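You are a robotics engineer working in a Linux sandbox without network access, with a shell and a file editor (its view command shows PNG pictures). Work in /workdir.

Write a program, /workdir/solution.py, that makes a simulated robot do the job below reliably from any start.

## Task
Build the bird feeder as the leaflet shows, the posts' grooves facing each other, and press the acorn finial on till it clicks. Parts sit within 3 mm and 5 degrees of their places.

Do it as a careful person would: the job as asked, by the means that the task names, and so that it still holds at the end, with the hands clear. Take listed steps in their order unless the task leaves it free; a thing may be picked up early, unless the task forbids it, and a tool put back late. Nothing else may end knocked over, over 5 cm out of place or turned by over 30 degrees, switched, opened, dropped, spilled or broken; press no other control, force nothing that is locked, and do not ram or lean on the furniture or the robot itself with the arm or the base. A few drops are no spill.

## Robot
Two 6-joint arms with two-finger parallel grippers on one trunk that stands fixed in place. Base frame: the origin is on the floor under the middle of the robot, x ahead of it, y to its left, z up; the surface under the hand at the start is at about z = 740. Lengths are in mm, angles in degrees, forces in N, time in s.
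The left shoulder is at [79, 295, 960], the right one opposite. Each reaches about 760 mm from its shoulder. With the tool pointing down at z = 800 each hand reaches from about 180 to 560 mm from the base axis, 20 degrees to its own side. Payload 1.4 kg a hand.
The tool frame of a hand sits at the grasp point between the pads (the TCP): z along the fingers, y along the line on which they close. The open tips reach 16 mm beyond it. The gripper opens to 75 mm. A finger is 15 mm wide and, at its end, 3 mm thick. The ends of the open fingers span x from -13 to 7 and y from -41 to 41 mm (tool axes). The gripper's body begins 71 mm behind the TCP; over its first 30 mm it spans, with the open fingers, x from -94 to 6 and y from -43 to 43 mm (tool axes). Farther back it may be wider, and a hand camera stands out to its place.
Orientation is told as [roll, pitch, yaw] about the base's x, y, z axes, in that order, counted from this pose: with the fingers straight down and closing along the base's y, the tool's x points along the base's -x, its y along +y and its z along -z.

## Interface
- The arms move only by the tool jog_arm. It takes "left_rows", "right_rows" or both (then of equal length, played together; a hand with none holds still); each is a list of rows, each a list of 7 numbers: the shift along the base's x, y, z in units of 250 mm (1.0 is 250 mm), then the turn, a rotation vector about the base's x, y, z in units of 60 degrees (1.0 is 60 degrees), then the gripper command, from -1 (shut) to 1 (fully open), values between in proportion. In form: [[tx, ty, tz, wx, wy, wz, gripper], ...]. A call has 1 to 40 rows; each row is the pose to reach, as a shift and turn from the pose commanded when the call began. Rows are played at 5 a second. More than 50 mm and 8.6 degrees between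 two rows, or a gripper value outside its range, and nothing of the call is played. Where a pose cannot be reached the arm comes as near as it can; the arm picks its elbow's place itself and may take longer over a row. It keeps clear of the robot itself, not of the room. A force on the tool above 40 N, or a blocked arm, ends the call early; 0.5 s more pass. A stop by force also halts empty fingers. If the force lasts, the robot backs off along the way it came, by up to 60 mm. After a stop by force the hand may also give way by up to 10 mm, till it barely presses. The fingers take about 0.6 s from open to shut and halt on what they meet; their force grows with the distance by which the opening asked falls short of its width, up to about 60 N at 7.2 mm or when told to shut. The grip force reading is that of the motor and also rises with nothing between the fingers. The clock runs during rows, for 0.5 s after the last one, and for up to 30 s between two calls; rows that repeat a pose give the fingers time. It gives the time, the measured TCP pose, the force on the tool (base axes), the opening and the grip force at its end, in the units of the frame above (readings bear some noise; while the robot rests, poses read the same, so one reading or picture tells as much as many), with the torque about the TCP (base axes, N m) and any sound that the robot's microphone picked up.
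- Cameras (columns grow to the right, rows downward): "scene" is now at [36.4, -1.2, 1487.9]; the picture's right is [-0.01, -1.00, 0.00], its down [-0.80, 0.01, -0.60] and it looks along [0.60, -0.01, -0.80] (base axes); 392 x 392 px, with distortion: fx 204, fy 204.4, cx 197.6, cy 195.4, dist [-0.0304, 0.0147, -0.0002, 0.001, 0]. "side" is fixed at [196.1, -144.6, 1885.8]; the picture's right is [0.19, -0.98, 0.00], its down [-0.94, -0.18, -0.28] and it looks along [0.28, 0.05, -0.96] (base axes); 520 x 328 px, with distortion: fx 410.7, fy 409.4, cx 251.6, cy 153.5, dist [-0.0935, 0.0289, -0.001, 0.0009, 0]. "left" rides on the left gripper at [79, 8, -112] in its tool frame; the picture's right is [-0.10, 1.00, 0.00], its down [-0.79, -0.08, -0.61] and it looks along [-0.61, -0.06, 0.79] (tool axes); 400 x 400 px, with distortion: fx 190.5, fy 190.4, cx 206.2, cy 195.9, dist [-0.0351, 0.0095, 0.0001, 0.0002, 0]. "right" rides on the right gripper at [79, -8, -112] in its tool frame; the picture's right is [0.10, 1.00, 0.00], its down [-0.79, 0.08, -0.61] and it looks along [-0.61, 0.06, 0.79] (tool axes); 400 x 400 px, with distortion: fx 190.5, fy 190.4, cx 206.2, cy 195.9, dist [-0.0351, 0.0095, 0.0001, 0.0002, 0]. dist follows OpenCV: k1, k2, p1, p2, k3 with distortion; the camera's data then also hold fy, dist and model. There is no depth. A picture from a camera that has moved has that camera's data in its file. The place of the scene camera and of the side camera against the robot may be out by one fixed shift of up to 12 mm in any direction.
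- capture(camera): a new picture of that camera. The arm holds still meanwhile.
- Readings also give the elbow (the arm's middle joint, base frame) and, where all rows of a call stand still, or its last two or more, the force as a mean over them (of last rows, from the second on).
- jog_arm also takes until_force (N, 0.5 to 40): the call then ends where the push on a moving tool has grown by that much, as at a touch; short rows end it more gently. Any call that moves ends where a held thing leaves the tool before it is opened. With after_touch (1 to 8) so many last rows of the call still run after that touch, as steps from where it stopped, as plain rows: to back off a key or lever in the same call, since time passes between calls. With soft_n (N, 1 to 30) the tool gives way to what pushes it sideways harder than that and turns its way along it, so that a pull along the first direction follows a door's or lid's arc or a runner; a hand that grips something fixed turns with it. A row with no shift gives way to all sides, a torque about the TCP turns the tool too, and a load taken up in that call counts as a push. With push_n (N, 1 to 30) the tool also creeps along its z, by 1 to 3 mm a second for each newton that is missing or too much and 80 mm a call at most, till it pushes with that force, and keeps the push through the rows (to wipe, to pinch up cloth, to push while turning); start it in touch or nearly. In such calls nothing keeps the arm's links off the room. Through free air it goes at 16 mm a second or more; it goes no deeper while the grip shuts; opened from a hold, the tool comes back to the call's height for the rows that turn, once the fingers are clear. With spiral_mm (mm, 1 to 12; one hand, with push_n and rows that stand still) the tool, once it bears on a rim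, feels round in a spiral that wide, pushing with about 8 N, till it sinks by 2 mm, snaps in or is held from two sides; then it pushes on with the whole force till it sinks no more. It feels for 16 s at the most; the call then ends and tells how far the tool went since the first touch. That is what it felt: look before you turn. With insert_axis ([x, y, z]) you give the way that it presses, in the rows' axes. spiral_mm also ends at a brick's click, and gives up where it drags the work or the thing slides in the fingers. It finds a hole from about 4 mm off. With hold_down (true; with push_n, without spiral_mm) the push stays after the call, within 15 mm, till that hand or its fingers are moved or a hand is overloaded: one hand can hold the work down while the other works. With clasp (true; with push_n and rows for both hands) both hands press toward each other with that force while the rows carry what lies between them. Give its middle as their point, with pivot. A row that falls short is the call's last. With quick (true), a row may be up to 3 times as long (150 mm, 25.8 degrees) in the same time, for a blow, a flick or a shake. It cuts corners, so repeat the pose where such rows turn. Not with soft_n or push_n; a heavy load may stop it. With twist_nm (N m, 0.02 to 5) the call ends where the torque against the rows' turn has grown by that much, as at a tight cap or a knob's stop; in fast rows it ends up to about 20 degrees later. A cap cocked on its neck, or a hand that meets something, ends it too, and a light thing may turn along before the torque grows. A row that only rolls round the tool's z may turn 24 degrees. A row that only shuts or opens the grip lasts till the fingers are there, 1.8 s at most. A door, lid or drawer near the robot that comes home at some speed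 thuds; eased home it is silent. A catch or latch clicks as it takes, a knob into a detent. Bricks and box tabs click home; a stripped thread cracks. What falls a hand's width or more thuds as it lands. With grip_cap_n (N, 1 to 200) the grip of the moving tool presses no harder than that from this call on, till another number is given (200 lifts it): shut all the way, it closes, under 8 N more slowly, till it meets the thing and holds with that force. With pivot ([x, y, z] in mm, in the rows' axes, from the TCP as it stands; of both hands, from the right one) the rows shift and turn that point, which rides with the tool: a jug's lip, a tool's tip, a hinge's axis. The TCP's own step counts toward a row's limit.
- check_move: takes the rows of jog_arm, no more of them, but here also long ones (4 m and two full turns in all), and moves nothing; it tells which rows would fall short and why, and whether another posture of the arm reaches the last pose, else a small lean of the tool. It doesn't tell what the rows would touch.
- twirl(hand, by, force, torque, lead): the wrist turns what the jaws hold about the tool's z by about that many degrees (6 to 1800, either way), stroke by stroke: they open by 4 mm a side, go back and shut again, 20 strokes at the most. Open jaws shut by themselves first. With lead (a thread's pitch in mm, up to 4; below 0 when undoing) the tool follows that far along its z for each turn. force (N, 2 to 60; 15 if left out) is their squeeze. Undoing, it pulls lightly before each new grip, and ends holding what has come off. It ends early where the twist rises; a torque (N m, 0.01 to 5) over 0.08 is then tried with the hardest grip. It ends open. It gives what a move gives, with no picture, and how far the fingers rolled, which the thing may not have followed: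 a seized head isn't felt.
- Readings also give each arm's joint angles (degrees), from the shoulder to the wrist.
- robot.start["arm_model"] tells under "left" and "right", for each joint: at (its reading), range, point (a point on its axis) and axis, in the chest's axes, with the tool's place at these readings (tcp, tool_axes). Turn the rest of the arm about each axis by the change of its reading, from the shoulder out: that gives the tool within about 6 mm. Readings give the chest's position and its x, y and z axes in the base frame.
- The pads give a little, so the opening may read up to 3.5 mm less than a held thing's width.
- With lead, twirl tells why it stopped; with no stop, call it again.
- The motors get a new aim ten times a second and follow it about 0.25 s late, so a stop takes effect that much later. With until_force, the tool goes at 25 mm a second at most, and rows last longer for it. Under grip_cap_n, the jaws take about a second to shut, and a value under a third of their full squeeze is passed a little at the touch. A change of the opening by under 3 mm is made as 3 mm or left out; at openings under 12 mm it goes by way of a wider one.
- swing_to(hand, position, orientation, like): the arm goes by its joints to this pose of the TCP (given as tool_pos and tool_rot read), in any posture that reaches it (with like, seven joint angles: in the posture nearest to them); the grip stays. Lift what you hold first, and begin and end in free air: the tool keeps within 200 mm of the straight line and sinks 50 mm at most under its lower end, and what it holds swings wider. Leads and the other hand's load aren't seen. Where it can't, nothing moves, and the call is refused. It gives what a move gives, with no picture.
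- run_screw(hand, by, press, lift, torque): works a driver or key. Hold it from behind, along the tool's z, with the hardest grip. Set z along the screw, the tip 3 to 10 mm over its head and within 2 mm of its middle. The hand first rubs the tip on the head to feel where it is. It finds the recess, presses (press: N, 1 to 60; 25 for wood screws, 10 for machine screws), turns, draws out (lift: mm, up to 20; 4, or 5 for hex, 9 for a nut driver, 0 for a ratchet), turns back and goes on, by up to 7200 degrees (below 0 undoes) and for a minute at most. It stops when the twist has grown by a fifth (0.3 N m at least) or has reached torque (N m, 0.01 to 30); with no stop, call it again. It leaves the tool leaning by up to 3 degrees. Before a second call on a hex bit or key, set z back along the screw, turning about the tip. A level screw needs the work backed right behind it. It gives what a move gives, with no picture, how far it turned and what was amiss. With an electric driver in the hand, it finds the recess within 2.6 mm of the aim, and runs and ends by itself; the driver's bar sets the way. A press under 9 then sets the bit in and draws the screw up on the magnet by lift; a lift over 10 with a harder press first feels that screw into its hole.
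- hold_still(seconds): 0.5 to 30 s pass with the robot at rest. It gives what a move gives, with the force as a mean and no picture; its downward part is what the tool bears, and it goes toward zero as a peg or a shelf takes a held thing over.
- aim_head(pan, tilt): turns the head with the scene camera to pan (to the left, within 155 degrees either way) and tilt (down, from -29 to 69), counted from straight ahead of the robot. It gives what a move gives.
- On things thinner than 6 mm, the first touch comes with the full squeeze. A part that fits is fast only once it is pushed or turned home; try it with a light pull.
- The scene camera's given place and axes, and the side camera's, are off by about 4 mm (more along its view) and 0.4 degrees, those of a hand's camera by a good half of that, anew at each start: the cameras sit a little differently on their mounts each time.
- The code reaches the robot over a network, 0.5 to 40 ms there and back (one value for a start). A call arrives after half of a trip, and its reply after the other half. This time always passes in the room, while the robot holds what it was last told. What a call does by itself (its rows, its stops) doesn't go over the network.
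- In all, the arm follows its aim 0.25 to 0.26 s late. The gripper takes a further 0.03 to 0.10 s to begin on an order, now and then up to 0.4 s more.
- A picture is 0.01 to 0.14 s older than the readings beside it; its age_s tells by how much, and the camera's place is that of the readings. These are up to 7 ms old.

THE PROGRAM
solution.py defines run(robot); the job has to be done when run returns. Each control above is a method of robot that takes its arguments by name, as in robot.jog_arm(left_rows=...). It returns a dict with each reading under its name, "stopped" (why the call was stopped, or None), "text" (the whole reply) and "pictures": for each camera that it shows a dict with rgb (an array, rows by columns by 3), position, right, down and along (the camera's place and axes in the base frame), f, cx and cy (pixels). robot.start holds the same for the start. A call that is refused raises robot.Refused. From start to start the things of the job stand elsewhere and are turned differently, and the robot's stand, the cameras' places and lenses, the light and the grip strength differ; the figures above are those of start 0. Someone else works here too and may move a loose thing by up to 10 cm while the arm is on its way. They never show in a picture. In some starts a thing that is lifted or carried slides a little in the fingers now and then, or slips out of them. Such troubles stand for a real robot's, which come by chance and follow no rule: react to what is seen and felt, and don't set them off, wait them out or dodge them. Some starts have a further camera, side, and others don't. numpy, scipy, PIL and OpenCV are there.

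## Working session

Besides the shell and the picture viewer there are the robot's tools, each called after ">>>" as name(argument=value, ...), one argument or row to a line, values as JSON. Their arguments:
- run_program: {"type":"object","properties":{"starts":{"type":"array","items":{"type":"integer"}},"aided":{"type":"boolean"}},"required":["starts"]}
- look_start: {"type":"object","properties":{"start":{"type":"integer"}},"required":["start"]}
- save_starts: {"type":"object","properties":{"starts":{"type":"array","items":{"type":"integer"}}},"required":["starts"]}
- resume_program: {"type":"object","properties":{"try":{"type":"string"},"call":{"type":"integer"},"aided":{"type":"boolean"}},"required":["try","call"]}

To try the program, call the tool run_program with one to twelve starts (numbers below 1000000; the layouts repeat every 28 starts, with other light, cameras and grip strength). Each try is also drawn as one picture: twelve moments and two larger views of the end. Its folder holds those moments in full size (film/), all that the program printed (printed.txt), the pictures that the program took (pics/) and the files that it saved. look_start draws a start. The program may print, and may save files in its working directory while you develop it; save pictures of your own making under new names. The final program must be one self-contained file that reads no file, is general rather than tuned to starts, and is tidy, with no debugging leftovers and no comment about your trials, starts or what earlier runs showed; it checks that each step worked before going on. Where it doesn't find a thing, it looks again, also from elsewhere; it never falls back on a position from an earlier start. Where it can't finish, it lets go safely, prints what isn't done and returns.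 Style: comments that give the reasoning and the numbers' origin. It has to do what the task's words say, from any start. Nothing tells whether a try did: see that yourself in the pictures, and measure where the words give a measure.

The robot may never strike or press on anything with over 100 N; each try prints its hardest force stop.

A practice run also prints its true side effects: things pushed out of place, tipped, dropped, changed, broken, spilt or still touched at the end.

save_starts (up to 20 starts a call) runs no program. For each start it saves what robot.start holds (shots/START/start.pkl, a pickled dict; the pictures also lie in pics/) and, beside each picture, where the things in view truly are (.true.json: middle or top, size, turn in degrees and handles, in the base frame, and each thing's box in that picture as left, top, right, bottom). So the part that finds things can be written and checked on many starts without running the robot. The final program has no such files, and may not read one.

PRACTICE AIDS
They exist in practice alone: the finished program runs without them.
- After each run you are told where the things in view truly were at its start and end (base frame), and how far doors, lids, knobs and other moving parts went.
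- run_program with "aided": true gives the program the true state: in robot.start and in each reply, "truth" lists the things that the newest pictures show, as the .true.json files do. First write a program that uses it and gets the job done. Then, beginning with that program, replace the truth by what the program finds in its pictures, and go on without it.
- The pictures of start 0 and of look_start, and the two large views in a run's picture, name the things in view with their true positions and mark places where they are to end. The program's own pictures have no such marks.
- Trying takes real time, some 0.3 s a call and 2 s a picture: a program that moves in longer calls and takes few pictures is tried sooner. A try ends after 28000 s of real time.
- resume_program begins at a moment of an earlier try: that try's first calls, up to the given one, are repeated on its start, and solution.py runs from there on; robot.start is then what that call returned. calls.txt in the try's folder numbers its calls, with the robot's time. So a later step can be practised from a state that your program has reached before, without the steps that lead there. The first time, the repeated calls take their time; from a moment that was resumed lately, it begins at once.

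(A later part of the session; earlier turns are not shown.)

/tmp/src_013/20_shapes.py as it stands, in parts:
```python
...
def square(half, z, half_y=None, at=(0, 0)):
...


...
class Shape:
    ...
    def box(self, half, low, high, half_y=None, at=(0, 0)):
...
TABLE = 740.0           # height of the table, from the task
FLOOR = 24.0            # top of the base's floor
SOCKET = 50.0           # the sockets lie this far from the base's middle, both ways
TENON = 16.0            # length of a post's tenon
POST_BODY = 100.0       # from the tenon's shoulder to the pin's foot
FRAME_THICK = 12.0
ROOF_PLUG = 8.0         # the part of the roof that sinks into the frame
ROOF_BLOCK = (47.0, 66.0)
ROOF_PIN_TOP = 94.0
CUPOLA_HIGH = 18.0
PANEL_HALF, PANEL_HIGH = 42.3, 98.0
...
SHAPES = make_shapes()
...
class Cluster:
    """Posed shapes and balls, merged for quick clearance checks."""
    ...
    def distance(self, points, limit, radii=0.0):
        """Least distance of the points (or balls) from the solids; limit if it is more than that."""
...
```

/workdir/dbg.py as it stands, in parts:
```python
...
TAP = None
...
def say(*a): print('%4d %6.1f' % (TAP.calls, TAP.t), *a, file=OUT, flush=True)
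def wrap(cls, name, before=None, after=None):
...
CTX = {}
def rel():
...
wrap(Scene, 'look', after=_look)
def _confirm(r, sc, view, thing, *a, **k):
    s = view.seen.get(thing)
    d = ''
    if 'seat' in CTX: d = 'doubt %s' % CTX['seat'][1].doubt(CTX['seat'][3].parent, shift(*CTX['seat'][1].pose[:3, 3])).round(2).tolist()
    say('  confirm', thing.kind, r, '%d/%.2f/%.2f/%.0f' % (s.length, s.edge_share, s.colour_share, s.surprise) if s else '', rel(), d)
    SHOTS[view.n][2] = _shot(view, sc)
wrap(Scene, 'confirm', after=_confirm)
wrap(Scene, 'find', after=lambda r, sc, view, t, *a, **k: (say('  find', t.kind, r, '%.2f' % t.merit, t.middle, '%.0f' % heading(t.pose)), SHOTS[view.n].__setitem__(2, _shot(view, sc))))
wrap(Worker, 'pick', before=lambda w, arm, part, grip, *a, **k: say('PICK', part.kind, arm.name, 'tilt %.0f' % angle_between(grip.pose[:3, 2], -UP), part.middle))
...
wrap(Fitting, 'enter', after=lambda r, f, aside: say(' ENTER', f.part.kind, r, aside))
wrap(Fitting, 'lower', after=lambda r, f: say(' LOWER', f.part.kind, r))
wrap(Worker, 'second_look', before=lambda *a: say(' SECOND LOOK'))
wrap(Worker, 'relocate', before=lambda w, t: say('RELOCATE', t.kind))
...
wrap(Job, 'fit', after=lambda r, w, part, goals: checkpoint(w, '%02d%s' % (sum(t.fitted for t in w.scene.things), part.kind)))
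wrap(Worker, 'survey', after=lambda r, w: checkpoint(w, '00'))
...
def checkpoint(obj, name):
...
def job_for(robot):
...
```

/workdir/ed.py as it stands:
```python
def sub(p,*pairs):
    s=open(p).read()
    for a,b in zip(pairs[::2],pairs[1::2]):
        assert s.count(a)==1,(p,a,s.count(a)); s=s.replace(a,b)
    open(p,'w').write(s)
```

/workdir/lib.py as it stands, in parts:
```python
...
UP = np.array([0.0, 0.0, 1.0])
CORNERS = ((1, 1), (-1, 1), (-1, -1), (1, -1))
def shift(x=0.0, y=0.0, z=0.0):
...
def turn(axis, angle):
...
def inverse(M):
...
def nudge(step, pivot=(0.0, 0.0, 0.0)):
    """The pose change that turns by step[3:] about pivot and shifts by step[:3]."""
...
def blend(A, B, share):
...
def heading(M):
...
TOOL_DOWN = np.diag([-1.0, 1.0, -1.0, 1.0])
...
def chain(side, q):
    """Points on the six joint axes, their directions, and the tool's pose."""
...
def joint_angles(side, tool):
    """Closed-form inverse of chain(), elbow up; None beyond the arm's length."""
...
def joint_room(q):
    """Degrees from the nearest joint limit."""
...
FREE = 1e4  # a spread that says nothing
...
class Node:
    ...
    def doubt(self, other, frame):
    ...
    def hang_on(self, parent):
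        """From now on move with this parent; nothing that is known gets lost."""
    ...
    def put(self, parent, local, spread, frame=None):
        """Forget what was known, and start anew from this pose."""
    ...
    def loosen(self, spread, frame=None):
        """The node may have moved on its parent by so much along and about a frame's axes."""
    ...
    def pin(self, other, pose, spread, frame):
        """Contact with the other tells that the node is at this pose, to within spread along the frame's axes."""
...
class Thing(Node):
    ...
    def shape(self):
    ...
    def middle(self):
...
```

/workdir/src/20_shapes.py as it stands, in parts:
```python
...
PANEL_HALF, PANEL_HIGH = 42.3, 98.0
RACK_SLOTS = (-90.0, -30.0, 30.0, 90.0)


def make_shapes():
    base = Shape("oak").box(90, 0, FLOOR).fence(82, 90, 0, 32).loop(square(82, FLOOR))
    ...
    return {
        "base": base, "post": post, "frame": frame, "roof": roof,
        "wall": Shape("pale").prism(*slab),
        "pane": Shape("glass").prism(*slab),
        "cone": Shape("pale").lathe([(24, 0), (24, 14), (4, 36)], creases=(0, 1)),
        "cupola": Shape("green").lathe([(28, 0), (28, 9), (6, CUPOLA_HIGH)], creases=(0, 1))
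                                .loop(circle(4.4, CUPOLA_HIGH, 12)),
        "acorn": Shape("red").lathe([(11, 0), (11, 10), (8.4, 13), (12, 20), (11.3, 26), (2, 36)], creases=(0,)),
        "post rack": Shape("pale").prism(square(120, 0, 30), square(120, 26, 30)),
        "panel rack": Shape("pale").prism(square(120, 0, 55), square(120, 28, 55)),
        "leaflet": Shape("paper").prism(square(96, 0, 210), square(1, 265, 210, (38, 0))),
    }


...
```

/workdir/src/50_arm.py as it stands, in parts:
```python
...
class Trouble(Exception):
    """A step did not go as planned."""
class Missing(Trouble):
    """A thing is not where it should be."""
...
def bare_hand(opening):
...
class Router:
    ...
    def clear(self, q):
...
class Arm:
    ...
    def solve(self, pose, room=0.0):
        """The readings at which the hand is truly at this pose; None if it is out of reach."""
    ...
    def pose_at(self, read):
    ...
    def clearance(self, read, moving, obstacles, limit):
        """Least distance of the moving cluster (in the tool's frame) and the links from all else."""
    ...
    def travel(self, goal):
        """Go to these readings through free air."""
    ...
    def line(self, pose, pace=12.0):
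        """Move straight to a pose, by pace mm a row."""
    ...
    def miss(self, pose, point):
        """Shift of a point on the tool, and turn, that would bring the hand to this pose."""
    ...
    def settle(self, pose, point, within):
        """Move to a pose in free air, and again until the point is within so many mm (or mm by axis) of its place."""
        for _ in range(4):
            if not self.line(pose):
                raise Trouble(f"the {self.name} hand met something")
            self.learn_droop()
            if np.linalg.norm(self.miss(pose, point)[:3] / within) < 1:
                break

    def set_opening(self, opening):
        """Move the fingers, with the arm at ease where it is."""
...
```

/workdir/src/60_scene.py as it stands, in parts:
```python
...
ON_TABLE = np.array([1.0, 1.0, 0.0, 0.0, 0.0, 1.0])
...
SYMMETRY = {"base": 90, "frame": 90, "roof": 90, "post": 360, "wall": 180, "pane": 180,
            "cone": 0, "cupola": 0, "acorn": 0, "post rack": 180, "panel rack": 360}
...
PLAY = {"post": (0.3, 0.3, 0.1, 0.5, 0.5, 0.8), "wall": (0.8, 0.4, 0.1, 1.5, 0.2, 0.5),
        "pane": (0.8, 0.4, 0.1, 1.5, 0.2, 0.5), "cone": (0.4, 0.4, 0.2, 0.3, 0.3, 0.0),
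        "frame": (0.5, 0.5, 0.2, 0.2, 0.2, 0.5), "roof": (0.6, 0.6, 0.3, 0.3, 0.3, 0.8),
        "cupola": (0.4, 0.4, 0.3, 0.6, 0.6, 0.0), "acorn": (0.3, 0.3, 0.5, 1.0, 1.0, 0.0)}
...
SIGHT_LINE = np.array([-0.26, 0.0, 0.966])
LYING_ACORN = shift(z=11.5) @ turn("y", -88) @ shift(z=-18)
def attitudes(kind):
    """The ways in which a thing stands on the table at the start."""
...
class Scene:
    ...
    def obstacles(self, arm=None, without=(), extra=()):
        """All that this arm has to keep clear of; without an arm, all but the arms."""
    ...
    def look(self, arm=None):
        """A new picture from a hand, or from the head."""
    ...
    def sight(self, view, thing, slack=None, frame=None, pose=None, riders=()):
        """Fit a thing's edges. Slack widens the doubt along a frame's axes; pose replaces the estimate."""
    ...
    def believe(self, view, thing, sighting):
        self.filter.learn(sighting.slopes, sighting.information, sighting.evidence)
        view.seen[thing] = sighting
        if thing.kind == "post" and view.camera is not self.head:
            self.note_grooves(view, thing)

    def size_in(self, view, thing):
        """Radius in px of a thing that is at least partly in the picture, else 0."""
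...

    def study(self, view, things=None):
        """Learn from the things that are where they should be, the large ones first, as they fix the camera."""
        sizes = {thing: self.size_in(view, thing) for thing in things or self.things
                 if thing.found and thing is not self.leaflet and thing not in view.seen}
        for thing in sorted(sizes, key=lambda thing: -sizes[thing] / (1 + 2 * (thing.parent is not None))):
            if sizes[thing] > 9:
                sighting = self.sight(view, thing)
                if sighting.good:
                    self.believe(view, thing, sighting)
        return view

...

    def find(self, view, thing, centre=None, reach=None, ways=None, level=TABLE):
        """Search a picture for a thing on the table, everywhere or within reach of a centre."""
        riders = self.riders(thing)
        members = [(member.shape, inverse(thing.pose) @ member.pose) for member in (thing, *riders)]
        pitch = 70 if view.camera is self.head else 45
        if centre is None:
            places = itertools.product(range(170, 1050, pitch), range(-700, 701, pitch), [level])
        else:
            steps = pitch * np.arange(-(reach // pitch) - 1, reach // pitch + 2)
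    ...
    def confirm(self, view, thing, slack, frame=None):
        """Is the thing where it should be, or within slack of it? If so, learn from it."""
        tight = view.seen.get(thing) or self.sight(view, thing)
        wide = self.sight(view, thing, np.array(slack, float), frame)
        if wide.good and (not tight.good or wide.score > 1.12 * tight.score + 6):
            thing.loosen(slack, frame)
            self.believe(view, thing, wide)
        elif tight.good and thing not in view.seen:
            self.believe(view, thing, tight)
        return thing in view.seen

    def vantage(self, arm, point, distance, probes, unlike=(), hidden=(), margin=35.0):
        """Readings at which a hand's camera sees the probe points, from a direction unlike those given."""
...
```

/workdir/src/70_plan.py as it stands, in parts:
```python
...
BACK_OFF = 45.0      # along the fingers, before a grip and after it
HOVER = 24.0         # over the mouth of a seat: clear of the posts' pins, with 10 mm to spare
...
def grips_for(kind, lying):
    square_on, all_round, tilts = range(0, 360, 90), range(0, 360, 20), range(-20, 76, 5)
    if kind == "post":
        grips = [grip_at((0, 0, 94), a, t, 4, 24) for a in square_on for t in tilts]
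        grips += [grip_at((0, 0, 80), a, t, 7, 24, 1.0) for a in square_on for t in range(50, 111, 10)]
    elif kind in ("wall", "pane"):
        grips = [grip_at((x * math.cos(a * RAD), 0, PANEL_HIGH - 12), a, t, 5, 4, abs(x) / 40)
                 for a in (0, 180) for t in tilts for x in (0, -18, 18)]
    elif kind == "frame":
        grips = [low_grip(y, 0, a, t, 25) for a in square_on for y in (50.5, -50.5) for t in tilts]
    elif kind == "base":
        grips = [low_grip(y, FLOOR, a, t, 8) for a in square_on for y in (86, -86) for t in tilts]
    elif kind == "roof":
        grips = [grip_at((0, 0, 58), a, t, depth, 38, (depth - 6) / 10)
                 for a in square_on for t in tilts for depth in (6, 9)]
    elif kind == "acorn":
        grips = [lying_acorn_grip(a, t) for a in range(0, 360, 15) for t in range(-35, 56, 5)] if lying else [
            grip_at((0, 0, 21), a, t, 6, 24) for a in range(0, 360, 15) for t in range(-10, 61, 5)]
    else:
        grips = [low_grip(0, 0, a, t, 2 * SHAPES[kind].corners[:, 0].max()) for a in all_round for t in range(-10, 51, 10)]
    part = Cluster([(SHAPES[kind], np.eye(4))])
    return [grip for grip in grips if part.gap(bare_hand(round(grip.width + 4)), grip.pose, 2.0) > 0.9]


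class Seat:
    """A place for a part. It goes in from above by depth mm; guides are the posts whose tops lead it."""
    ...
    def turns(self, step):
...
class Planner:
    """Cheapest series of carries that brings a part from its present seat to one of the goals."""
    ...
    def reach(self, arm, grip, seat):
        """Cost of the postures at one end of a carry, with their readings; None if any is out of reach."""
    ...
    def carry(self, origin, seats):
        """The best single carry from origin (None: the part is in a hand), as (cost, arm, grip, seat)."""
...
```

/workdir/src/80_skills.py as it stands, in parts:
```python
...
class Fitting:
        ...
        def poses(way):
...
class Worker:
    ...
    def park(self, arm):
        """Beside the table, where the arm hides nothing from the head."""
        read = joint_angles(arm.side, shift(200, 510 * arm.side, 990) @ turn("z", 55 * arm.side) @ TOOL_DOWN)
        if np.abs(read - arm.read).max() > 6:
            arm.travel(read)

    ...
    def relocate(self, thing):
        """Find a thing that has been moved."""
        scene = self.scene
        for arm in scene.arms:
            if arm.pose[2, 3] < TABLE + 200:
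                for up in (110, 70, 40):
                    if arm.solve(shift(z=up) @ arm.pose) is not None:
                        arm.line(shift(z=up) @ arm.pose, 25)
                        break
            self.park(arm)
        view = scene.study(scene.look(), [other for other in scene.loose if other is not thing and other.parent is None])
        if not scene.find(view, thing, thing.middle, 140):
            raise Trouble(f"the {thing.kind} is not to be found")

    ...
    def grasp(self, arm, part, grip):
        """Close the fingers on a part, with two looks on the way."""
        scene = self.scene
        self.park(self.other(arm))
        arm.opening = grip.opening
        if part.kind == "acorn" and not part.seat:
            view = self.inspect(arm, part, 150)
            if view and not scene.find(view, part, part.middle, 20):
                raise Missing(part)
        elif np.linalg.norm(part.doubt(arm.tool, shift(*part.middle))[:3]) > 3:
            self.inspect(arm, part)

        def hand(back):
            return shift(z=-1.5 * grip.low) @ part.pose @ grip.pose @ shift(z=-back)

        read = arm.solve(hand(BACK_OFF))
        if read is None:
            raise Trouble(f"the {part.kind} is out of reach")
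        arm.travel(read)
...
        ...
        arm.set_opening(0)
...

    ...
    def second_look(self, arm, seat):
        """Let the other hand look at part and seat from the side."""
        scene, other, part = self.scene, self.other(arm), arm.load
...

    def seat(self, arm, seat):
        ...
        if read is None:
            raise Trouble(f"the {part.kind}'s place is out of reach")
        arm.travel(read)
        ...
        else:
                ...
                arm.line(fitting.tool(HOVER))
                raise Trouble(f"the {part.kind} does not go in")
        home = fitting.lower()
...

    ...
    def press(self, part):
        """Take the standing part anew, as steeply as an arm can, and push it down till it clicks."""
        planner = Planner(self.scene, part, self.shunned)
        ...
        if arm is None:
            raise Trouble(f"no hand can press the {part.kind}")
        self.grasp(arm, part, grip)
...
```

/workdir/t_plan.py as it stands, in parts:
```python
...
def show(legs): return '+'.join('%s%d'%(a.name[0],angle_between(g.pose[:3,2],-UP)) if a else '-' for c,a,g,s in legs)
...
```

```bash
cd /workdir && cat > src/80_fitting.py <<'E'


# ---------------------------------------------------------------------------
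# Leading a held part into its seat.
#
# The joints stick and slip, so a part lands 1 to 3 mm from its aim, and the
# seats leave it 0.5 to 1.5 mm. But the wrist is soft (some 0.15 N per mm),
# so it is safe to aim a few mm through a wall and let that guide the part;
# and the readings tell to 0.5 mm whether it has sunk in. The forces stay
# under 1 N sideways, as about 2 N would slide the base.
# ---------------------------------------------------------------------------

NO_FORCE = np.zeros(3)
SUNK = 3.0   # mm under the mouth: more than a part that stands on the rim can seem to be


class Fitting:
    def __init__(self, arm, seat):
        self.arm, self.part, self.seat = arm, arm.load, seat

    def tool(self, height, aside=(0, 0), lean=(0, 0), corner=(0, 0), yaw=0.0):
        """The hand's pose with a corner of the part's foot so high over the mouth, leaning about that corner."""
        leaning = nudge(np.array([0, 0, 0, -lean[1], lean[0], yaw]), (*corner, 0))
        return self.seat.pose @ shift(*aside, self.seat.depth + height) @ leaning @ inverse(self.part.local)

    def height(self, corner=(0, 0)):
        return carry(inverse(self.seat.pose) @ self.part.pose, (*corner, 0))[2] - self.seat.depth

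    def stroke(self, legs, corner=(0, 0)):
        """Legs are (pose, force in the seat's axes, rows). Tells whether the corner ended in the seat."""
        axes = self.seat.pose[:3, :3]
        if not self.arm.stroke([(pose, axes @ force, rows) for pose, force, rows in legs],
                               carry(self.part.local, (*corner, 0))):
            raise Trouble(f"the {self.part.kind} met something")
        return self.height(corner) < -SUNK

    def ease(self, pose):
        """How well the arm can take this pose: the higher the better, under 0 not at all."""
        arm = self.arm
        read = arm.solve(pose)
        if read is None:
            return -1.0
        gap = arm.clearance(read, bare_hand(None), arm.scene.obstacles(arm), 25.0)
        return min(joint_room(read), gap - 4, 15.0)

    def choose(self, poses):
        """A corner whose poses the arm takes with ease; by chance, so that a retry differs."""
        ways = np.array(CORNERS)
        eases = np.array([min(map(self.ease, poses(way))) for way in ways])
        return ways[(eases * self.arm.scene.rng.uniform(0.6, 1, len(ways))).argmax()]

    def touch(self, pose_at, corner):
        """Set a corner down from straight above, till the readings show it at the mouth."""
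        self.arm.settle(pose_at(5), carry(self.part.local, (*corner, 0)), (2.0, 2.0, 4.0))
        for depth in (2.0, 3.0, 5.0):
            self.stroke([(pose_at(-depth), NO_FORCE, 3)], corner)
            if self.height(corner) < 0.3:
                break

    def peck(self, aside):
        """Straight down onto a pin, whose chamfer centres the part."""
        return self.stroke([(self.tool(6, aside), NO_FORCE, 4), (self.tool(-7, aside), NO_FORCE, 5),
                            (self.tool(-7, aside), -0.5 * UP, 1)])

    def corner_first(self, aside, half, lean):
        """Dip one corner of a square plug well inside the hole, slide it into the hole's corner, and stand it up."""
        def pose(way, height, outward, angle=lean):
            return self.tool(height, aside + way * outward, way * angle, way * half)

        way = self.choose(lambda way: [pose(way, 5, -3.5), pose(way, -3.5, 2.5)])
        self.touch(lambda height: pose(way, height, -3.5), way * half)
        push = np.array([*(0.45 * way), -0.5])
        self.stroke([(pose(way, -3, -3.5), -0.5 * UP, 1), (pose(way, -3.5, 2), push, 5),
                     (pose(way, -5, 1.5, 0), push, 6), (pose(way, -8, 1, 0), -0.7 * UP, 3)], way * half)
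        return self.height(-way * half) < -SUNK

    def end_first(self, aside):
        """Slide one corner of a panel over a post till it drops into the groove, then let the other end down."""
        def pose(way, height, outward, across, lean=8, roll=8, yaw=0.0):
            return self.tool(height, way * (outward, across) + (0, aside[1]), way * (lean, roll), way * size, yaw)

        size = PANEL_HALF, 2
        way = self.choose(lambda way: [pose(way, 5, -2, -2), pose(way, -9, 1, 0, roll=0)])
        self.touch(lambda height: pose(way, height, -2, -2), way * size)
        push = np.array([0, 0.3 * way[1], -0.5])
        if not self.stroke([(pose(way, -2.5, -2, -2), -0.4 * UP, 1), (pose(way, -3, -2, 1.5), push, 4),
                            (pose(way, -8, -1.5, 0.5, roll=0), push, 5)], way * size):
            return False
        push = np.array([0.3 * way[0], 0, -0.6])
        for yaw in (0, 0.7, -0.7, 0, 1.4, -1.4):
            if self.stroke([(pose(way, -8, 1, 0, 9, 0, yaw), NO_FORCE, 3), (pose(way, -11, 1, 0, 3, 0, yaw), push, 5)],
                           -way * size):
                return True
        return False

    def enter(self, aside):
        """One try at getting the part's foot into the seat, aimed so many mm aside."""
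        if self.part.kind == "post":
            return self.corner_first(aside, 7, 7)
        if self.part.kind == "roof":
            return self.corner_first(aside, 37, 2.5)
        return self.end_first(aside) if self.part.kind in PANELS else self.peck(aside)

    def lower(self):
        """Down to the bottom of the seat with a light push, and a wiggle if it binds."""
        home = self.tool(-self.seat.depth)
        rows = int((self.height() + self.seat.depth) / 7) + 2
        self.stroke([(home, NO_FORCE, rows), (home, -1.5 * UP, 2)])
        for way in CORNERS:
            if self.height() + self.seat.depth < 1.8:
                break
            self.stroke([(self.tool(-self.seat.depth, way), -3 * UP, 3), (home, -3 * UP, 2)])
E
rm src/80_skills.py; cat > src/85_skills.py <<'E'


# ---------------------------------------------------------------------------
# Skills: find things, pick a part up, seat it, press it, drag the base.
# ---------------------------------------------------------------------------

SLIDE = np.array([4.0, 0.2, 4.0, 0.4, 5.0, 0.4])   # how a part may have slid between the pads, in the tool's axes
BUMP = ON_TABLE * 5                                # how a touch may have moved a thing on the table
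MISFIT = (2.0, 2.0, 5.0, 3.0, 3.0, 3.0)            # how a part may sit that has not gone home
MOVED = 140.0                                      # someone may move a thing by 100 mm


class Worker:
    def __init__(self, robot):
        self.robot, self.scene = robot, Scene(robot)
        self.shunned = []   # the (arm, grip) of each pick that failed

    def other(self, arm):
        return self.scene.arms[arm is self.scene.left]

    def park(self, arm):
        """Beside the table, where the arm hides nothing from the head."""
        read = joint_angles(arm.side, shift(210, 510 * arm.side, 1010) @ turn("z", 55 * arm.side) @ TOOL_DOWN)
        if np.abs(read - arm.read).max() > 6:
            arm.travel(read)

    def rise(self, arm):
        """Straight up, as the way to the side may no longer be free."""
        for up in (110, 70, 40):
            if arm.pose[2, 3] < TABLE + 280 - up and arm.solve(shift(z=up) @ arm.pose) is not None:
                arm.line(shift(z=up) @ arm.pose, 25)
                break

    def nearest_arms(self, point):
        return sorted(self.scene.arms, key=lambda arm: (arm.load is not None, -arm.side * point[1]))

    def view_of(self, arm, point, probes, distance, **options):
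        """A picture of a place, taken by this hand; None if it can't get there."""
        scene = self.scene
        self.park(self.other(arm))
        read = scene.vantage(arm, point, distance, probes, **options)
        if read is None:
            return None
        arm.travel(read)
        return scene.look(arm)

    def close_views(self, thing, distance=220, arms=None, margin=35.0):
        """Pictures of a thing, each from another side."""
        directions = []
        for arm in 2 * list(arms or self.nearest_arms(thing.middle)):
            view = self.view_of(arm, thing.middle, carry(thing.pose, thing.shape.corners), distance, margin=margin,
                                unlike=directions, hidden=[thing, *self.scene.riders(thing)])
            if view:
                directions.append(arm.pose[:3, :3] @ SIGHT_LINE)
                yield view

    def wide_views(self, centre):
        """Pictures to search in: the head's, then the hands' from over a place, and from all over the table."""
        scene = self.scene
        for arm in scene.arms:
            self.park(arm)
        yield scene.look()
        spots = [(x, y, TABLE) for y in (0, -300, 300) for x in (380, 620)]
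        for spot in np.array(spots if centre is None else [centre, *spots]):
            for arm in self.nearest_arms(spot):
                view = self.view_of(arm, spot, spot + square(60, 15), 340, margin=70.0)
                if view:
                    yield view

    def survey(self):
        scene = self.scene
        view = next(self.wide_views(None))
        for thing in scene.loose:
            scene.find(view, thing)
        # Large things first and from high up: the hands are not yet where they seem to be.
        for arm, things in ((scene.right, (scene.frame, scene.base)), (scene.left, (scene.panel_rack, scene.base))):
            for thing in things:
                for view in itertools.islice(self.close_views(thing, 330, [arm], 60.0), int(thing.found)):
                    scene.study(view)
        for thing in scene.loose:
            if not thing.found and thing is not scene.leaflet:
                self.relocate(thing)

    def relocate(self, thing):
        """Search for a thing on the table, and make sure of it from close by."""
        scene = self.scene
        centre, ways = thing.middle if thing.found else None, attitudes(thing.kind)
        if thing.found and scene.riders(thing):
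            ways = [turn("z", heading(thing.pose) + yaw) for yaw in (0, 10, -10, 20, -20, 30, -30, 40, -40)]
        for view in self.wide_views(centre):
            scene.study(view, but=[thing, *scene.riders(thing)])
            found = thing.found and scene.find(view, thing, ways, centre, MOVED) or scene.find(view, thing, ways)
            if found and self.examine(thing, ways):
                return
        raise Trouble(f"the {thing.kind} is not to be found")

    def examine(self, thing, ways):
        """Find a thing anew from close by; the head sees too little of how it is turned."""
        scene = self.scene
        for view in itertools.islice(self.close_views(thing, 140 + thing.shape.radius), 2):
            scene.study(view, but=[thing, *scene.riders(thing)])
            if scene.find(view, thing, ways, thing.middle, 20):
                return True
        return False

    def regard(self, view, thing, slack):
        """Learn from a picture, and tell whether the thing is in its place (None: it does not show)."""
        scene, root = self.scene, thing.root
        if root is not thing and scene.confirm(view, root, BUMP, shift(*root.middle)) is False:
            raise Missing(root)
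        scene.study(view, but=[thing, *scene.riders(thing)])
        return scene.confirm(view, thing, slack, shift(*thing.middle))

    def grasp(self, arm, part, grip):
        """Close the fingers on a part, with two looks on the way."""
        scene = self.scene
        self.park(self.other(arm))
        arm.opening = grip.opening
        if np.linalg.norm(part.doubt(arm.tool, shift(*part.middle))[:3]) > 3:
            for view in itertools.islice(self.close_views(part, arms=[arm]), 1):
                if self.regard(view, part, BUMP) is False:
                    raise Missing(part)

        def hand(back):
            return shift(z=-1.5 * grip.low) @ part.pose @ grip.pose @ shift(z=-back)

        read = arm.solve(hand(BACK_OFF))
        if read is None:
            raise Trouble(f"the {part.kind} is out of reach")
        arm.travel(read)
        for back, within in ((18, 3.0), (0, (2.2, 2.2, 1.6 if grip.low else 2.2))):
            if self.regard(scene.look(arm), part, 0.6 * BUMP) is False:
                raise Missing(part)
            arm.settle(hand(back), grip.point, within)
        arm.set_opening(0)
        # The pads give by about 1.5 mm.
        if abs(arm.gap + 1.5 - grip.width) > min(3.5 if grip.true else 8.0, grip.width / 2):
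            self.let_go(arm, grip)
            raise Missing(part)

    def let_go(self, arm, grip):
        arm.load = None
        arm.set_opening(grip.opening)
        arm.line(arm.pose @ shift(z=-BACK_OFF))

    def pick(self, arm, part, grip):
        self.shunned.append((arm, grip))
        self.grasp(arm, part, grip)
        self.shunned.pop()
        pads, depth = arm.pose @ shift(*grip.point), part.seat.depth if part.seat else 0.0
        arm.load, arm.grip, part.seat = part, grip, None
        # The pads centre the part and square it up; along them it stays where it was.
        part.hang_on(arm.tool)
        part.loosen((0.4, 2.0, 0.4, 2.0, 0.7, 2.0), pads)
        if grip.true:
            part.pin(arm.tool, arm.pose @ inverse(grip.pose), (FREE, 0.3, FREE, 0.6, FREE, 0.6), pads)
        arm.line(shift(z=depth + HOVER) @ arm.pose, 8)

    def watch(self, arm, seat, view):
        """Learn from a picture of the held part and its seat. Tells whether both were seen."""
        scene, part = self.scene, arm.load
        root = seat.parent and seat.parent.root
        there = not root or scene.confirm(view, root, BUMP, shift(*root.middle))
        if there is False:
            raise Missing(root)
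        scene.study(view, but=[part])
        pads = arm.pose @ shift(*arm.grip.point)
        return bool(there and (scene.confirm(view, part, SLIDE, pads) or scene.confirm(view, part, 2.5 * SLIDE, pads)))

    def second_look(self, arm, seat):
        """Let the other hand look at part and seat from the side."""
        scene, other, part = self.scene, self.other(arm), arm.load
        probes = np.vstack([carry(part.pose, part.shape.corners), carry(seat.pose, part.shape.corners)])
        unlike = [(arm.pose[:3, :3] @ SIGHT_LINE)]
        for _ in range(2):
            read = scene.vantage(other, part.pose[:3, 3], 240, probes, unlike, [part], 45)
            if read is None:
                break
            other.travel(read)
            if self.watch(arm, seat, scene.look(other)):
                break
            unlike.append(other.pose[:3, :3] @ SIGHT_LINE)

    def seat(self, arm, seat):
        scene, part, fitting = self.scene, arm.load, Fitting(arm, seat)
        read = arm.solve(fitting.tool(HOVER))
        if read is None:
            raise Trouble(f"the {part.kind}'s place is out of reach")
        arm.travel(read)
        seen = self.watch(arm, seat, scene.look(arm))
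        for attempt in range(12 if seat.depth else 0):
            if attempt % 3 == 0:
                if attempt:
                    arm.line(fitting.tool(HOVER))
                # A hand sees a panel that it holds only edge on, and would miss that it has slid.
                if attempt or not seen or part.kind in PANELS or part.doubt(seat.parent, part.pose)[:3].max() > 1.2:
                    self.second_look(arm, seat)
                arm.settle(fitting.tool(14), part.local[:3, 3], 3.5)
                self.watch(arm, seat, scene.look(arm))
            if fitting.enter(scene.rng.normal(0, min(attempt // 2, 3) * 0.4, 2)):
                break
        else:
            if seat.depth:
                arm.line(fitting.tool(HOVER))
                raise Trouble(f"the {part.kind} does not go in")
        fitting.lower()
        part.seat = seat if seat.depth else None
        part.put(seat.parent, seat.local, PLAY[part.kind] if seat.depth else 0.6 * BUMP)
        self.let_go(arm, arm.grip)
        self.verify(arm, part)

    def verify(self, arm, part):
        """See that a part that was let go is still there."""
        scene, other = self.scene, self.other(arm)
        views = (scene.look(eyes) for eyes in ([other] if part.kind in PANELS else [arm]))
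        for view in itertools.chain(views, itertools.islice(self.close_views(part, arms=[arm]), 2)):
            if self.regard(view, part, MISFIT):
                return
        raise Missing(part)

    def press(self, part):
        """Take the standing part anew, as steeply as an arm can, and push it down till it clicks."""
        planner = Planner(self.scene, part, self.shunned)
        _, arm, grip, _ = planner.carry(planner.origin, [planner.origin])
        if arm is None:
            raise Trouble(f"no hand can press the {part.kind}")
        self.grasp(arm, part, grip)
        clicks, pose = arm.clicks, arm.pose
        # Such catches take 25 N at most, and the joints' friction eats a few more.
        for force in (12, 20, 27, 33):
            arm.stroke([(pose, -force * UP, 6), (pose, -force * UP, 3)], grip.point)
            arm.stroke([(pose, NO_FORCE, 3)], grip.point)
            if arm.clicks > clicks:
                break
        self.let_go(arm, grip)

    def drag(self, arm, thing, grip, seat):
        """Slide a thing over the table, against about 2 N of friction."""
        self.grasp(arm, thing, grip)
        start, held = thing.pose, inverse(thing.pose) @ arm.pose
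        way = (seat.pose - start)[:3, 3]
        for _ in range(3):
            arm.stroke([(seat.pose @ held, 1.5 * way / np.linalg.norm(way), 12), (seat.pose @ held, NO_FORCE, 2)], grip.point)
            way = (seat.pose - arm.pose @ inverse(held))[:3, 3] * (1, 1, 0)
            if np.linalg.norm(way) < 10:
                break
        end = arm.pose @ inverse(held)
        thing.put(None, shift(*end[:2, 3], TABLE) @ turn("z", heading(end)), BUMP)
        self.let_go(arm, grip)
        self.verify(arm, thing)
E
cat > src/90_job.py <<'E'


# ---------------------------------------------------------------------------
# The job, in the leaflet's order.
# ---------------------------------------------------------------------------

TRIES = 7          # at one step
EASY = 1.5         # Planner.reach of a panel's seat, up to which the hand leans by less than 50 degrees


class Job(Worker):
    def __init__(self, robot):
        super().__init__(robot)
        base = self.scene.base
        # In each socket the post's two grooves face the neighbouring sockets.
        self.sockets = [Seat(base, shift(i * SOCKET, j * SOCKET, FLOOR - TENON) @ turn("z", 180 + 90 * k), TENON)
                        for k, (i, j) in enumerate(CORNERS)]

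    def free(self, seats, part=None):
        """The seats that no other part stands in."""
        taken = [thing.pose[:3, 3] for thing in self.scene.things if thing.seat and thing is not part]
        return [seat for seat in seats if all(np.linalg.norm(seat.pose[:3, 3] - at) > 10 for at in taken)]

    def sides(self):
        posts = [min(self.scene.posts, key=lambda post: np.linalg.norm(post.pose[:3, 3] - socket.pose[:3, 3]))
                 for socket in self.sockets]
        return [Seat(self.scene.base, SIDES[k], POST_BODY, (posts[k], posts[(k + 1) % 4])) for k in range(4)]

    def stops(self, part):
        """Places where the part can be put down to be taken anew."""
        scene = self.scene
        if part.kind == "post":
            return [way for seat in self.free(self.sockets + scene.post_holes, part) for way in seat.turns(90)]
        if part.kind in PANELS:
            return [way for seat in self.free(self.sides() + scene.panel_slots, part) for way in seat.turns(180)]
        others = scene.obstacles(without=[part], extra=[(SHAPES["feeder"], scene.base.pose)])
        room = {(x, y): others.distance(np.array([(x, y, TABLE + 10.0)]), 200.0) - part.shape.radius
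                for x in range(300, 561, 40) for y in range(-440, 441, 40)}
        spots = []
        for spot in sorted(room, key=lambda spot: math.hypot(spot[0] - 400, spot[1] / 2) - 2 * min(room[spot], 90)):
            if room[spot] > 35 and len(spots) < 4 and all(math.dist(spot, other) > 110 for other in spots):
                spots.append(spot)
        step = 30 if part.kind == "acorn" else 45 if SYMMETRY[part.kind] else 60
        lying = LYING_ACORN if part.kind == "acorn" else np.eye(4)
        return [Seat(None, shift(*spot, TABLE) @ turn("z", yaw) @ lying, 0.0) for spot in spots for yaw in range(0, 360, step)]

    def journey(self, part, goals):
        return Planner(self.scene, part, self.shunned).journey(goals, self.stops(part))

    def next_part(self):
        """The part that is to go on next, and the ways in which it may sit."""
        scene, base = self.scene, self.scene.base
        if not scene.cone.fitted:
            return scene.cone, Seat(base, shift(z=FLOOR), 12.0).turns(20)
        posts = [post for post in scene.posts if not post.fitted]
        if posts:
            # The far sockets first, while no other post is in the hand's way.
            sockets = sorted(self.free(self.sockets), key=lambda seat: -math.dist(seat.pose[:2, 3], (60, 200)))
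            posts.sort(key=lambda post: math.dist(post.middle[:2], (60, 150)))
            choices = [(post, [socket]) for socket in sockets for post in posts]
            return next((choice for choice in choices if self.journey(*choice)[0] < math.inf), choices[0])
        panels = [panel for panel in scene.panels if not panel.fitted]
        if panels:
            sides = self.sides()
            free = self.free(sides)
            panels = [panel for panel in panels if panel.kind == panels[0].kind]
            if len(free) == 3:
                free = [side for k, side in enumerate(sides) if sides[k - 2] not in free]
            costs = {(panel, side): self.journey(panel, side.turns(180))[0] for panel in panels for side in free}
            # The hardest side first, while the others can still serve as stops.
            side = max(free, key=lambda side: min(costs[panel, side] for panel in panels))
            return min(panels, key=lambda panel: costs[panel, side]), side.turns(180)
        if not scene.frame.fitted:
            return scene.frame, Seat(base, shift(z=FLOOR + POST_BODY), 11.0, scene.posts).turns(90)
        if not scene.roof.fitted:
            return scene.roof, Seat(scene.frame, shift(z=FRAME_THICK - ROOF_PLUG), ROOF_PLUG).turns(90)
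        if not scene.cupola.fitted:
            return scene.cupola, Seat(scene.roof, shift(z=ROOF_BLOCK[1]), ROOF_PIN_TOP - ROOF_BLOCK[1]).turns(20)
        high = ROOF_BLOCK[1] + CUPOLA_HIGH
        return scene.acorn, Seat(scene.roof, shift(z=high), ROOF_PIN_TOP - high).turns(15)

    def persist(self, step, *arguments):
        """Do a step; where it fails, put right what is amiss and do it again."""
        trouble = None
        for _ in range(TRIES):
            try:
                if isinstance(trouble, Missing):
                    self.recover(trouble.thing)
                return step(*arguments)
            except Trouble as new:
                trouble = new
                print("again:", trouble)
        raise trouble

    def recover(self, thing):
        scene = self.scene
        for arm in scene.arms:
            if arm.load is thing:
                thing.hang_on(None)
                arm.load = None
                arm.set_opening(arm.grip.opening)
            self.rise(arm)
        if thing.kind == "post" or thing.kind in PANELS:
            raise Trouble("lost")
        thing.seat = None
        self.relocate(thing)

    def bring(self, part, goals):
        """Carry a part to one of the goals, by way of stops if need be."""
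        for _ in range(4):
            cost, legs = self.journey(part, goals)
            if cost == math.inf:
                break
            _, arm, grip, seat = legs[0]
            if arm.load is not part:
                self.pick(arm, part, grip)
            self.seat(arm, seat)
            if seat in goals:
                return
        raise Trouble(f"no hand can bring the {part.kind} to its place")

    def strain(self, pose):
        """How hard the hardest side would be to reach with a panel, were the base at this pose."""
        planner = Planner(self.scene, self.scene.panels[0])
        grips = [grip for grip in grips_for("wall", False) if not grip.cost]
        return max(min((planner.reach(arm, grip, seat) or (9.0,))[0] for arm in self.scene.arms for grip in grips)
                   for seat in (Seat(None, pose @ side, POST_BODY) for side in SIDES))

    def ease_base(self):
        """Draw the base a little nearer, or turn it a little, if its far side is hard to reach."""
        scene, base = self.scene, self.scene.base
        strain = self.strain(base.pose)
        if strain < EASY:
            return
        others, body = scene.obstacles(without=[base, *scene.riders(base)]), Cluster([(base.shape, np.eye(4))])
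        room = min(others.gap(body, base.pose, 12.0), 12.0) - 2
        seats = []
        for (x, y), yaw in itertools.product(((-38, 0), (-30, 22), (-30, -22), (-18, 0), (0, 25), (0, -25)), (-20, -10, 0, 10, 20)):
            pose = shift(x, y) @ base.pose @ turn("z", yaw)
            if all(others.gap(body, blend(base.pose, pose, share), 12.0) > room for share in (0.3, 0.6, 1)):
                seats.append(Seat(None, pose, 0.0, cost=4 * (self.strain(pose) - strain)))
        planner = Planner(scene, base, self.shunned)
        _, arm, grip, seat = planner.carry(planner.origin, [seat for seat in seats if seat.cost < -0.8])
        if arm:
            self.drag(arm, base, grip, seat)

    def fetch(self, part):
        """Take a part from behind the base now, if the feeder would later bar the way to it."""
        later = Planner(self.scene, part, to_come=[(SHAPES["feeder"], self.scene.base.pose)])
        stops = self.stops(part)
        if later.carry(later.origin, stops)[0] > 6:
            self.bring(part, stops)

    def fit_next(self):
        part, goals = self.next_part()
        self.persist(self.bring, part, goals)
        part.fitted = True

    def build(self):
        scene = self.scene
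        if not scene.base.found:
            self.persist(self.survey)
        if not scene.cone.fitted:
            self.fit_next()
        if not any(post.fitted for post in scene.posts):
            self.persist(self.ease_base)
            if not self.examine(scene.acorn, attitudes("acorn")):
                self.relocate(scene.acorn)
            for part in (scene.acorn, scene.cupola, scene.frame):
                self.persist(self.fetch, part)
        while not scene.acorn.fitted:
            self.fit_next()
        self.persist(self.press, scene.acorn)
        for arm in scene.arms:
            self.park(arm)
E
python3 - <<'E'
from ed import sub
sub('src/20_shapes.py','''RACK_SLOTS = (-90.0, -30.0, 30.0, 90.0)
''','''RACK_SLOTS = (-90.0, -30.0, 30.0, 90.0)
PANELS = ("wall", "pane")
SIDES = [turn("z", 90 * k) @ shift(0, SOCKET, FLOOR) for k in range(4)]
''','''        "post rack": Shape''','''        "feeder": Shape("cedar").box(63, 0, 136).box(80, 136, 150).box(45, 150, 212),
        "post rack": Shape''')
sub('src/70_plan.py','''elif kind in ("wall", "pane"):''','''elif kind in PANELS:''')
sub('src/60_scene.py',
'''    def study(self, view, things=None):''','''    def study(self, view, but=()):''',
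'''        sizes = {thing: self.size_in(view, thing) for thing in things or self.things
                 if thing.found and thing is not self.leaflet and thing not in view.seen}''',
'''        sizes = {thing: self.size_in(view, thing) for thing in self.things
                 if thing.found and thing not in (self.leaflet, *but, *view.seen)}''',
'''    def find(self, view, thing, centre=None, reach=None, ways=None, level=TABLE):''','''    def find(self, view, thing, ways=None, centre=None, reach=None, level=TABLE):''',
'''        if thing.kind == "post" and view.camera is not self.head:''','''        if thing.kind == "post" and not thing.fitted and view.camera is not self.head:''',
'''        """Is the thing where it should be, or within slack of it? If so, learn from it."""
        tight = view.seen.get(thing) or self.sight(view, thing)
        wide = self.sight(view, thing, np.array(slack, float), frame)
        if wide.good and (not tight.good or wide.score > 1.12 * tight.score + 6):
            thing.loosen(slack, frame)
            self.believe(view, thing, wide)
        elif tight.good and thing not in view.seen:
            self.believe(view, thing, tight)
        return thing in view.seen
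''','''        """Is the thing, with what stands on it, within slack of its place? None if too little of it would show."""
        riders = self.riders(thing)
        tight = self.sight(view, thing, riders=riders)
        wide = tight if tight.edge_share > 0.85 else self.sight(view, thing, np.array(slack, float), frame, riders=riders)
        if wide.good and (not tight.good or wide.score > 1.12 * tight.score + 6):
            thing.loosen(slack, frame)
            self.believe(view, thing, wide)
        elif not tight.good:
            return False if tight.expected > 70 else None
        elif not riders:
            self.believe(view, thing, tight)
        return True
''')
sub('src/50_arm.py','''        for _ in range(4):
            if not self.line(pose):''','''        if np.linalg.norm(self.miss(pose, point)[3:]) > 35:
            raise Trouble(f"the {self.name} hand would have to turn too far")
        for _ in range(4):
            if not self.line(pose):''')
s=open('dbg.py').read()
s=s.replace("say(' LOWER', f.part.kind, r)","say(' LOWER', f.part.kind, f.height() + f.seat.depth < 1.8)")
s=s.replace("""wrap(Job, 'recover', before=lambda w, t: (say('TROUBLE', t), print('TROUBLE', TAP.calls, t), CTX.clear(), pickle.dump((TAP.calls, w), open('tr_%d.pkl' % TAP.calls, 'wb'))))""",
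"""_print = print
def print(*a, **k):
    if a[0] == 'again:':
        say('TROUBLE', a[1]); CTX.clear(); pickle.dump((TAP.calls, JOB[0]), open('tr_%d.pkl' % TAP.calls, 'wb')); a = (TAP.calls, a[1])
    _print(*a, **k)
JOB = []
wrap(Job, 'persist', before=lambda w, *a: JOB.__setitem__(slice(None), [w]))
wrap(Worker, 'drag', before=lambda w, arm, t, g, s: say('DRAG', arm.name, t.pose[:3, 3], '%.0f' % heading(t.pose), '->', s.pose[:3, 3], '%.0f' % heading(s.pose)), after=lambda r, w, arm, t, g, s: say('DRAGGED', t.pose[:3, 3], '%.0f' % heading(t.pose)))
wrap(Worker, 'press', before=lambda w, p: say('PRESS'), after=lambda r, w, p: say('PRESSED', [a.clicks for a in w.scene.arms]))
wrap(Fitting, 'touch', before=lambda *a: say('  touch'))""")
s=s.replace("""wrap(Job, 'fit', after=lambda r, w, part, goals: checkpoint(w, '%02d%s' % (sum(t.fitted for t in w.scene.things), part.kind)))""","""wrap(Job, 'fit_next', after=lambda r, w: checkpoint(w, '%02d' % sum(t.fitted for t in w.scene.things)))""")
s=s.replace("""def _confirm(r, sc, view, thing, *a, **k):
    s = view.seen.get(thing)
""","""LAST = []
wrap(Scene, 'sight', after=lambda r, *a, **k: LAST.append(r))
def _confirm(r, sc, view, thing, *a, **k):
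    s = view.seen.get(thing) or LAST[-1]; LAST.clear()
""")
s=s.replace("""    if 'seat' in CTX: d = 'doubt %s' % CTX['seat'][1].doubt(CTX['seat'][3].parent, shift(*CTX['seat'][1].pose[:3, 3])).round(2).tolist()
""","""    if 'seat' in CTX and thing is CTX['seat'][1]: d = 'doubt %s' % thing.doubt(CTX['seat'][3].parent, shift(*thing.pose[:3, 3])).round(1).tolist()
""").replace("s.surprise) if s else '', rel(), d)","s.surprise) if s else '', rel() if d else '', d)")
s=s.replace("wrap(Scene, 'confirm', after=_confirm)","wrap(Scene, 'confirm', after=_confirm)\nwrap(Node, 'loosen', before=lambda n, sp, fr=None: sys._getframe(2).f_code.co_name == 'confirm' and say('  SHIFTED', n.kind))")
open('dbg.py','w').write(s)
E
cat > p_acorn.py <<'E'
def practice(robot):
    job=job_for(robot); sc=job.scene
    for a in sc.arms: a.clicks=0; a.droop*=0
    wrap(Arm,'stroke',after=lambda r,arm,legs,*a: say('    st',arm.pose[:3,3],arm.read,'F',arm.force,'cmd-read',arm.command-arm.read))
    if not sc.acorn.fitted: job.examine(sc.acorn,attitudes('acorn'))
    job.build()
    sc.study(next(job.close_views(sc.acorn,150)))
E
./build.sh dbg.py p_acorn.py; python3 -c "import solution"
```

```text
(no output)
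```

>>> resume_program(
  try="013_start7",
  call=287,
)

```text
start 7: the program ran to its end; ended at 658 s after 43 calls; force stops 0; side effects: none; picture: runs/018_start7/film.png
truly, at the start (base frame, mm): feeder base middle [455.0, -34.0, 758.0], turned 90.0 degrees; seed cone middle [276.0, -154.0, 758.0], turned -120.0 degrees; grooved post middle [504.0, 402.0, 813.0], turned -72.0 degrees; grooved post middle [523.0, 345.0, 813.0], turned -72.0 degrees; grooved post middle [542.0, 288.0, 813.0], turned -72.0 degrees; grooved post middle [560.0, 231.0, 813.0], turned -72.0 degrees; port wall middle [349.0, 340.0, 797.0], turned 0.0 degrees; window pane middle [349.0, 220.0, 797.0], turned 0.0 degrees; port wall middle [349.0, 280.0, 797.0], turned 0.0 degrees; window pane middle [350.0, 160.0, 797.0], turned 0.0 degrees; top frame middle [307.0, -393.0, 746.0], turned 65.0 degrees; feeder roof middle [523.0, -449.0, 787.0], turned -107.0 degrees; round cupola roof middle [516.0, -296.0, 749.0], turned -120.0 degrees; acorn finial middle [292.0, 61.0, 752.0], turned -137.0 degrees; panel rack middle [349.0, 250.0, 754.0], turned -90.0 degrees; post rack middle [532.0, 316.0, 753.0], turned -72.0 degrees
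truly, at the end (base frame, mm): feeder base middle [455.0, -34.0, 758.0], turned 90.0 degrees; grooved post middle [405.0, 17.0, 811.0], turned -90.0 degrees; grooved post middle [504.0, -84.0, 811.0], turned 89.0 degrees; grooved post middle [404.0, -84.0, 811.0], turned 0.0 degrees; port wall middle [405.0, -33.0, 813.0], turned -90.0 degrees; window pane middle [454.0, -84.0, 813.0], turned -1.0 degrees; feeder roof middle [454.0, -34.0, 915.0], turned -90.0 degrees; round cupola roof middle [453.0, -35.0, 943.0], turned -82.0 degrees; acorn finial middle [453.0, -34.0, 970.0], turned 135.0 degrees; leaflet middle [755.0, -61.0, 873.0], turned -91.0 degrees; panel rack middle [349.0, 250.0, 754.0], turned -90.0 degrees
resumed /workdir/runs/013_start7/ck_12cupola.key 1.0
calls 330 pics 10 sim 658 real 207 cpu 5
```

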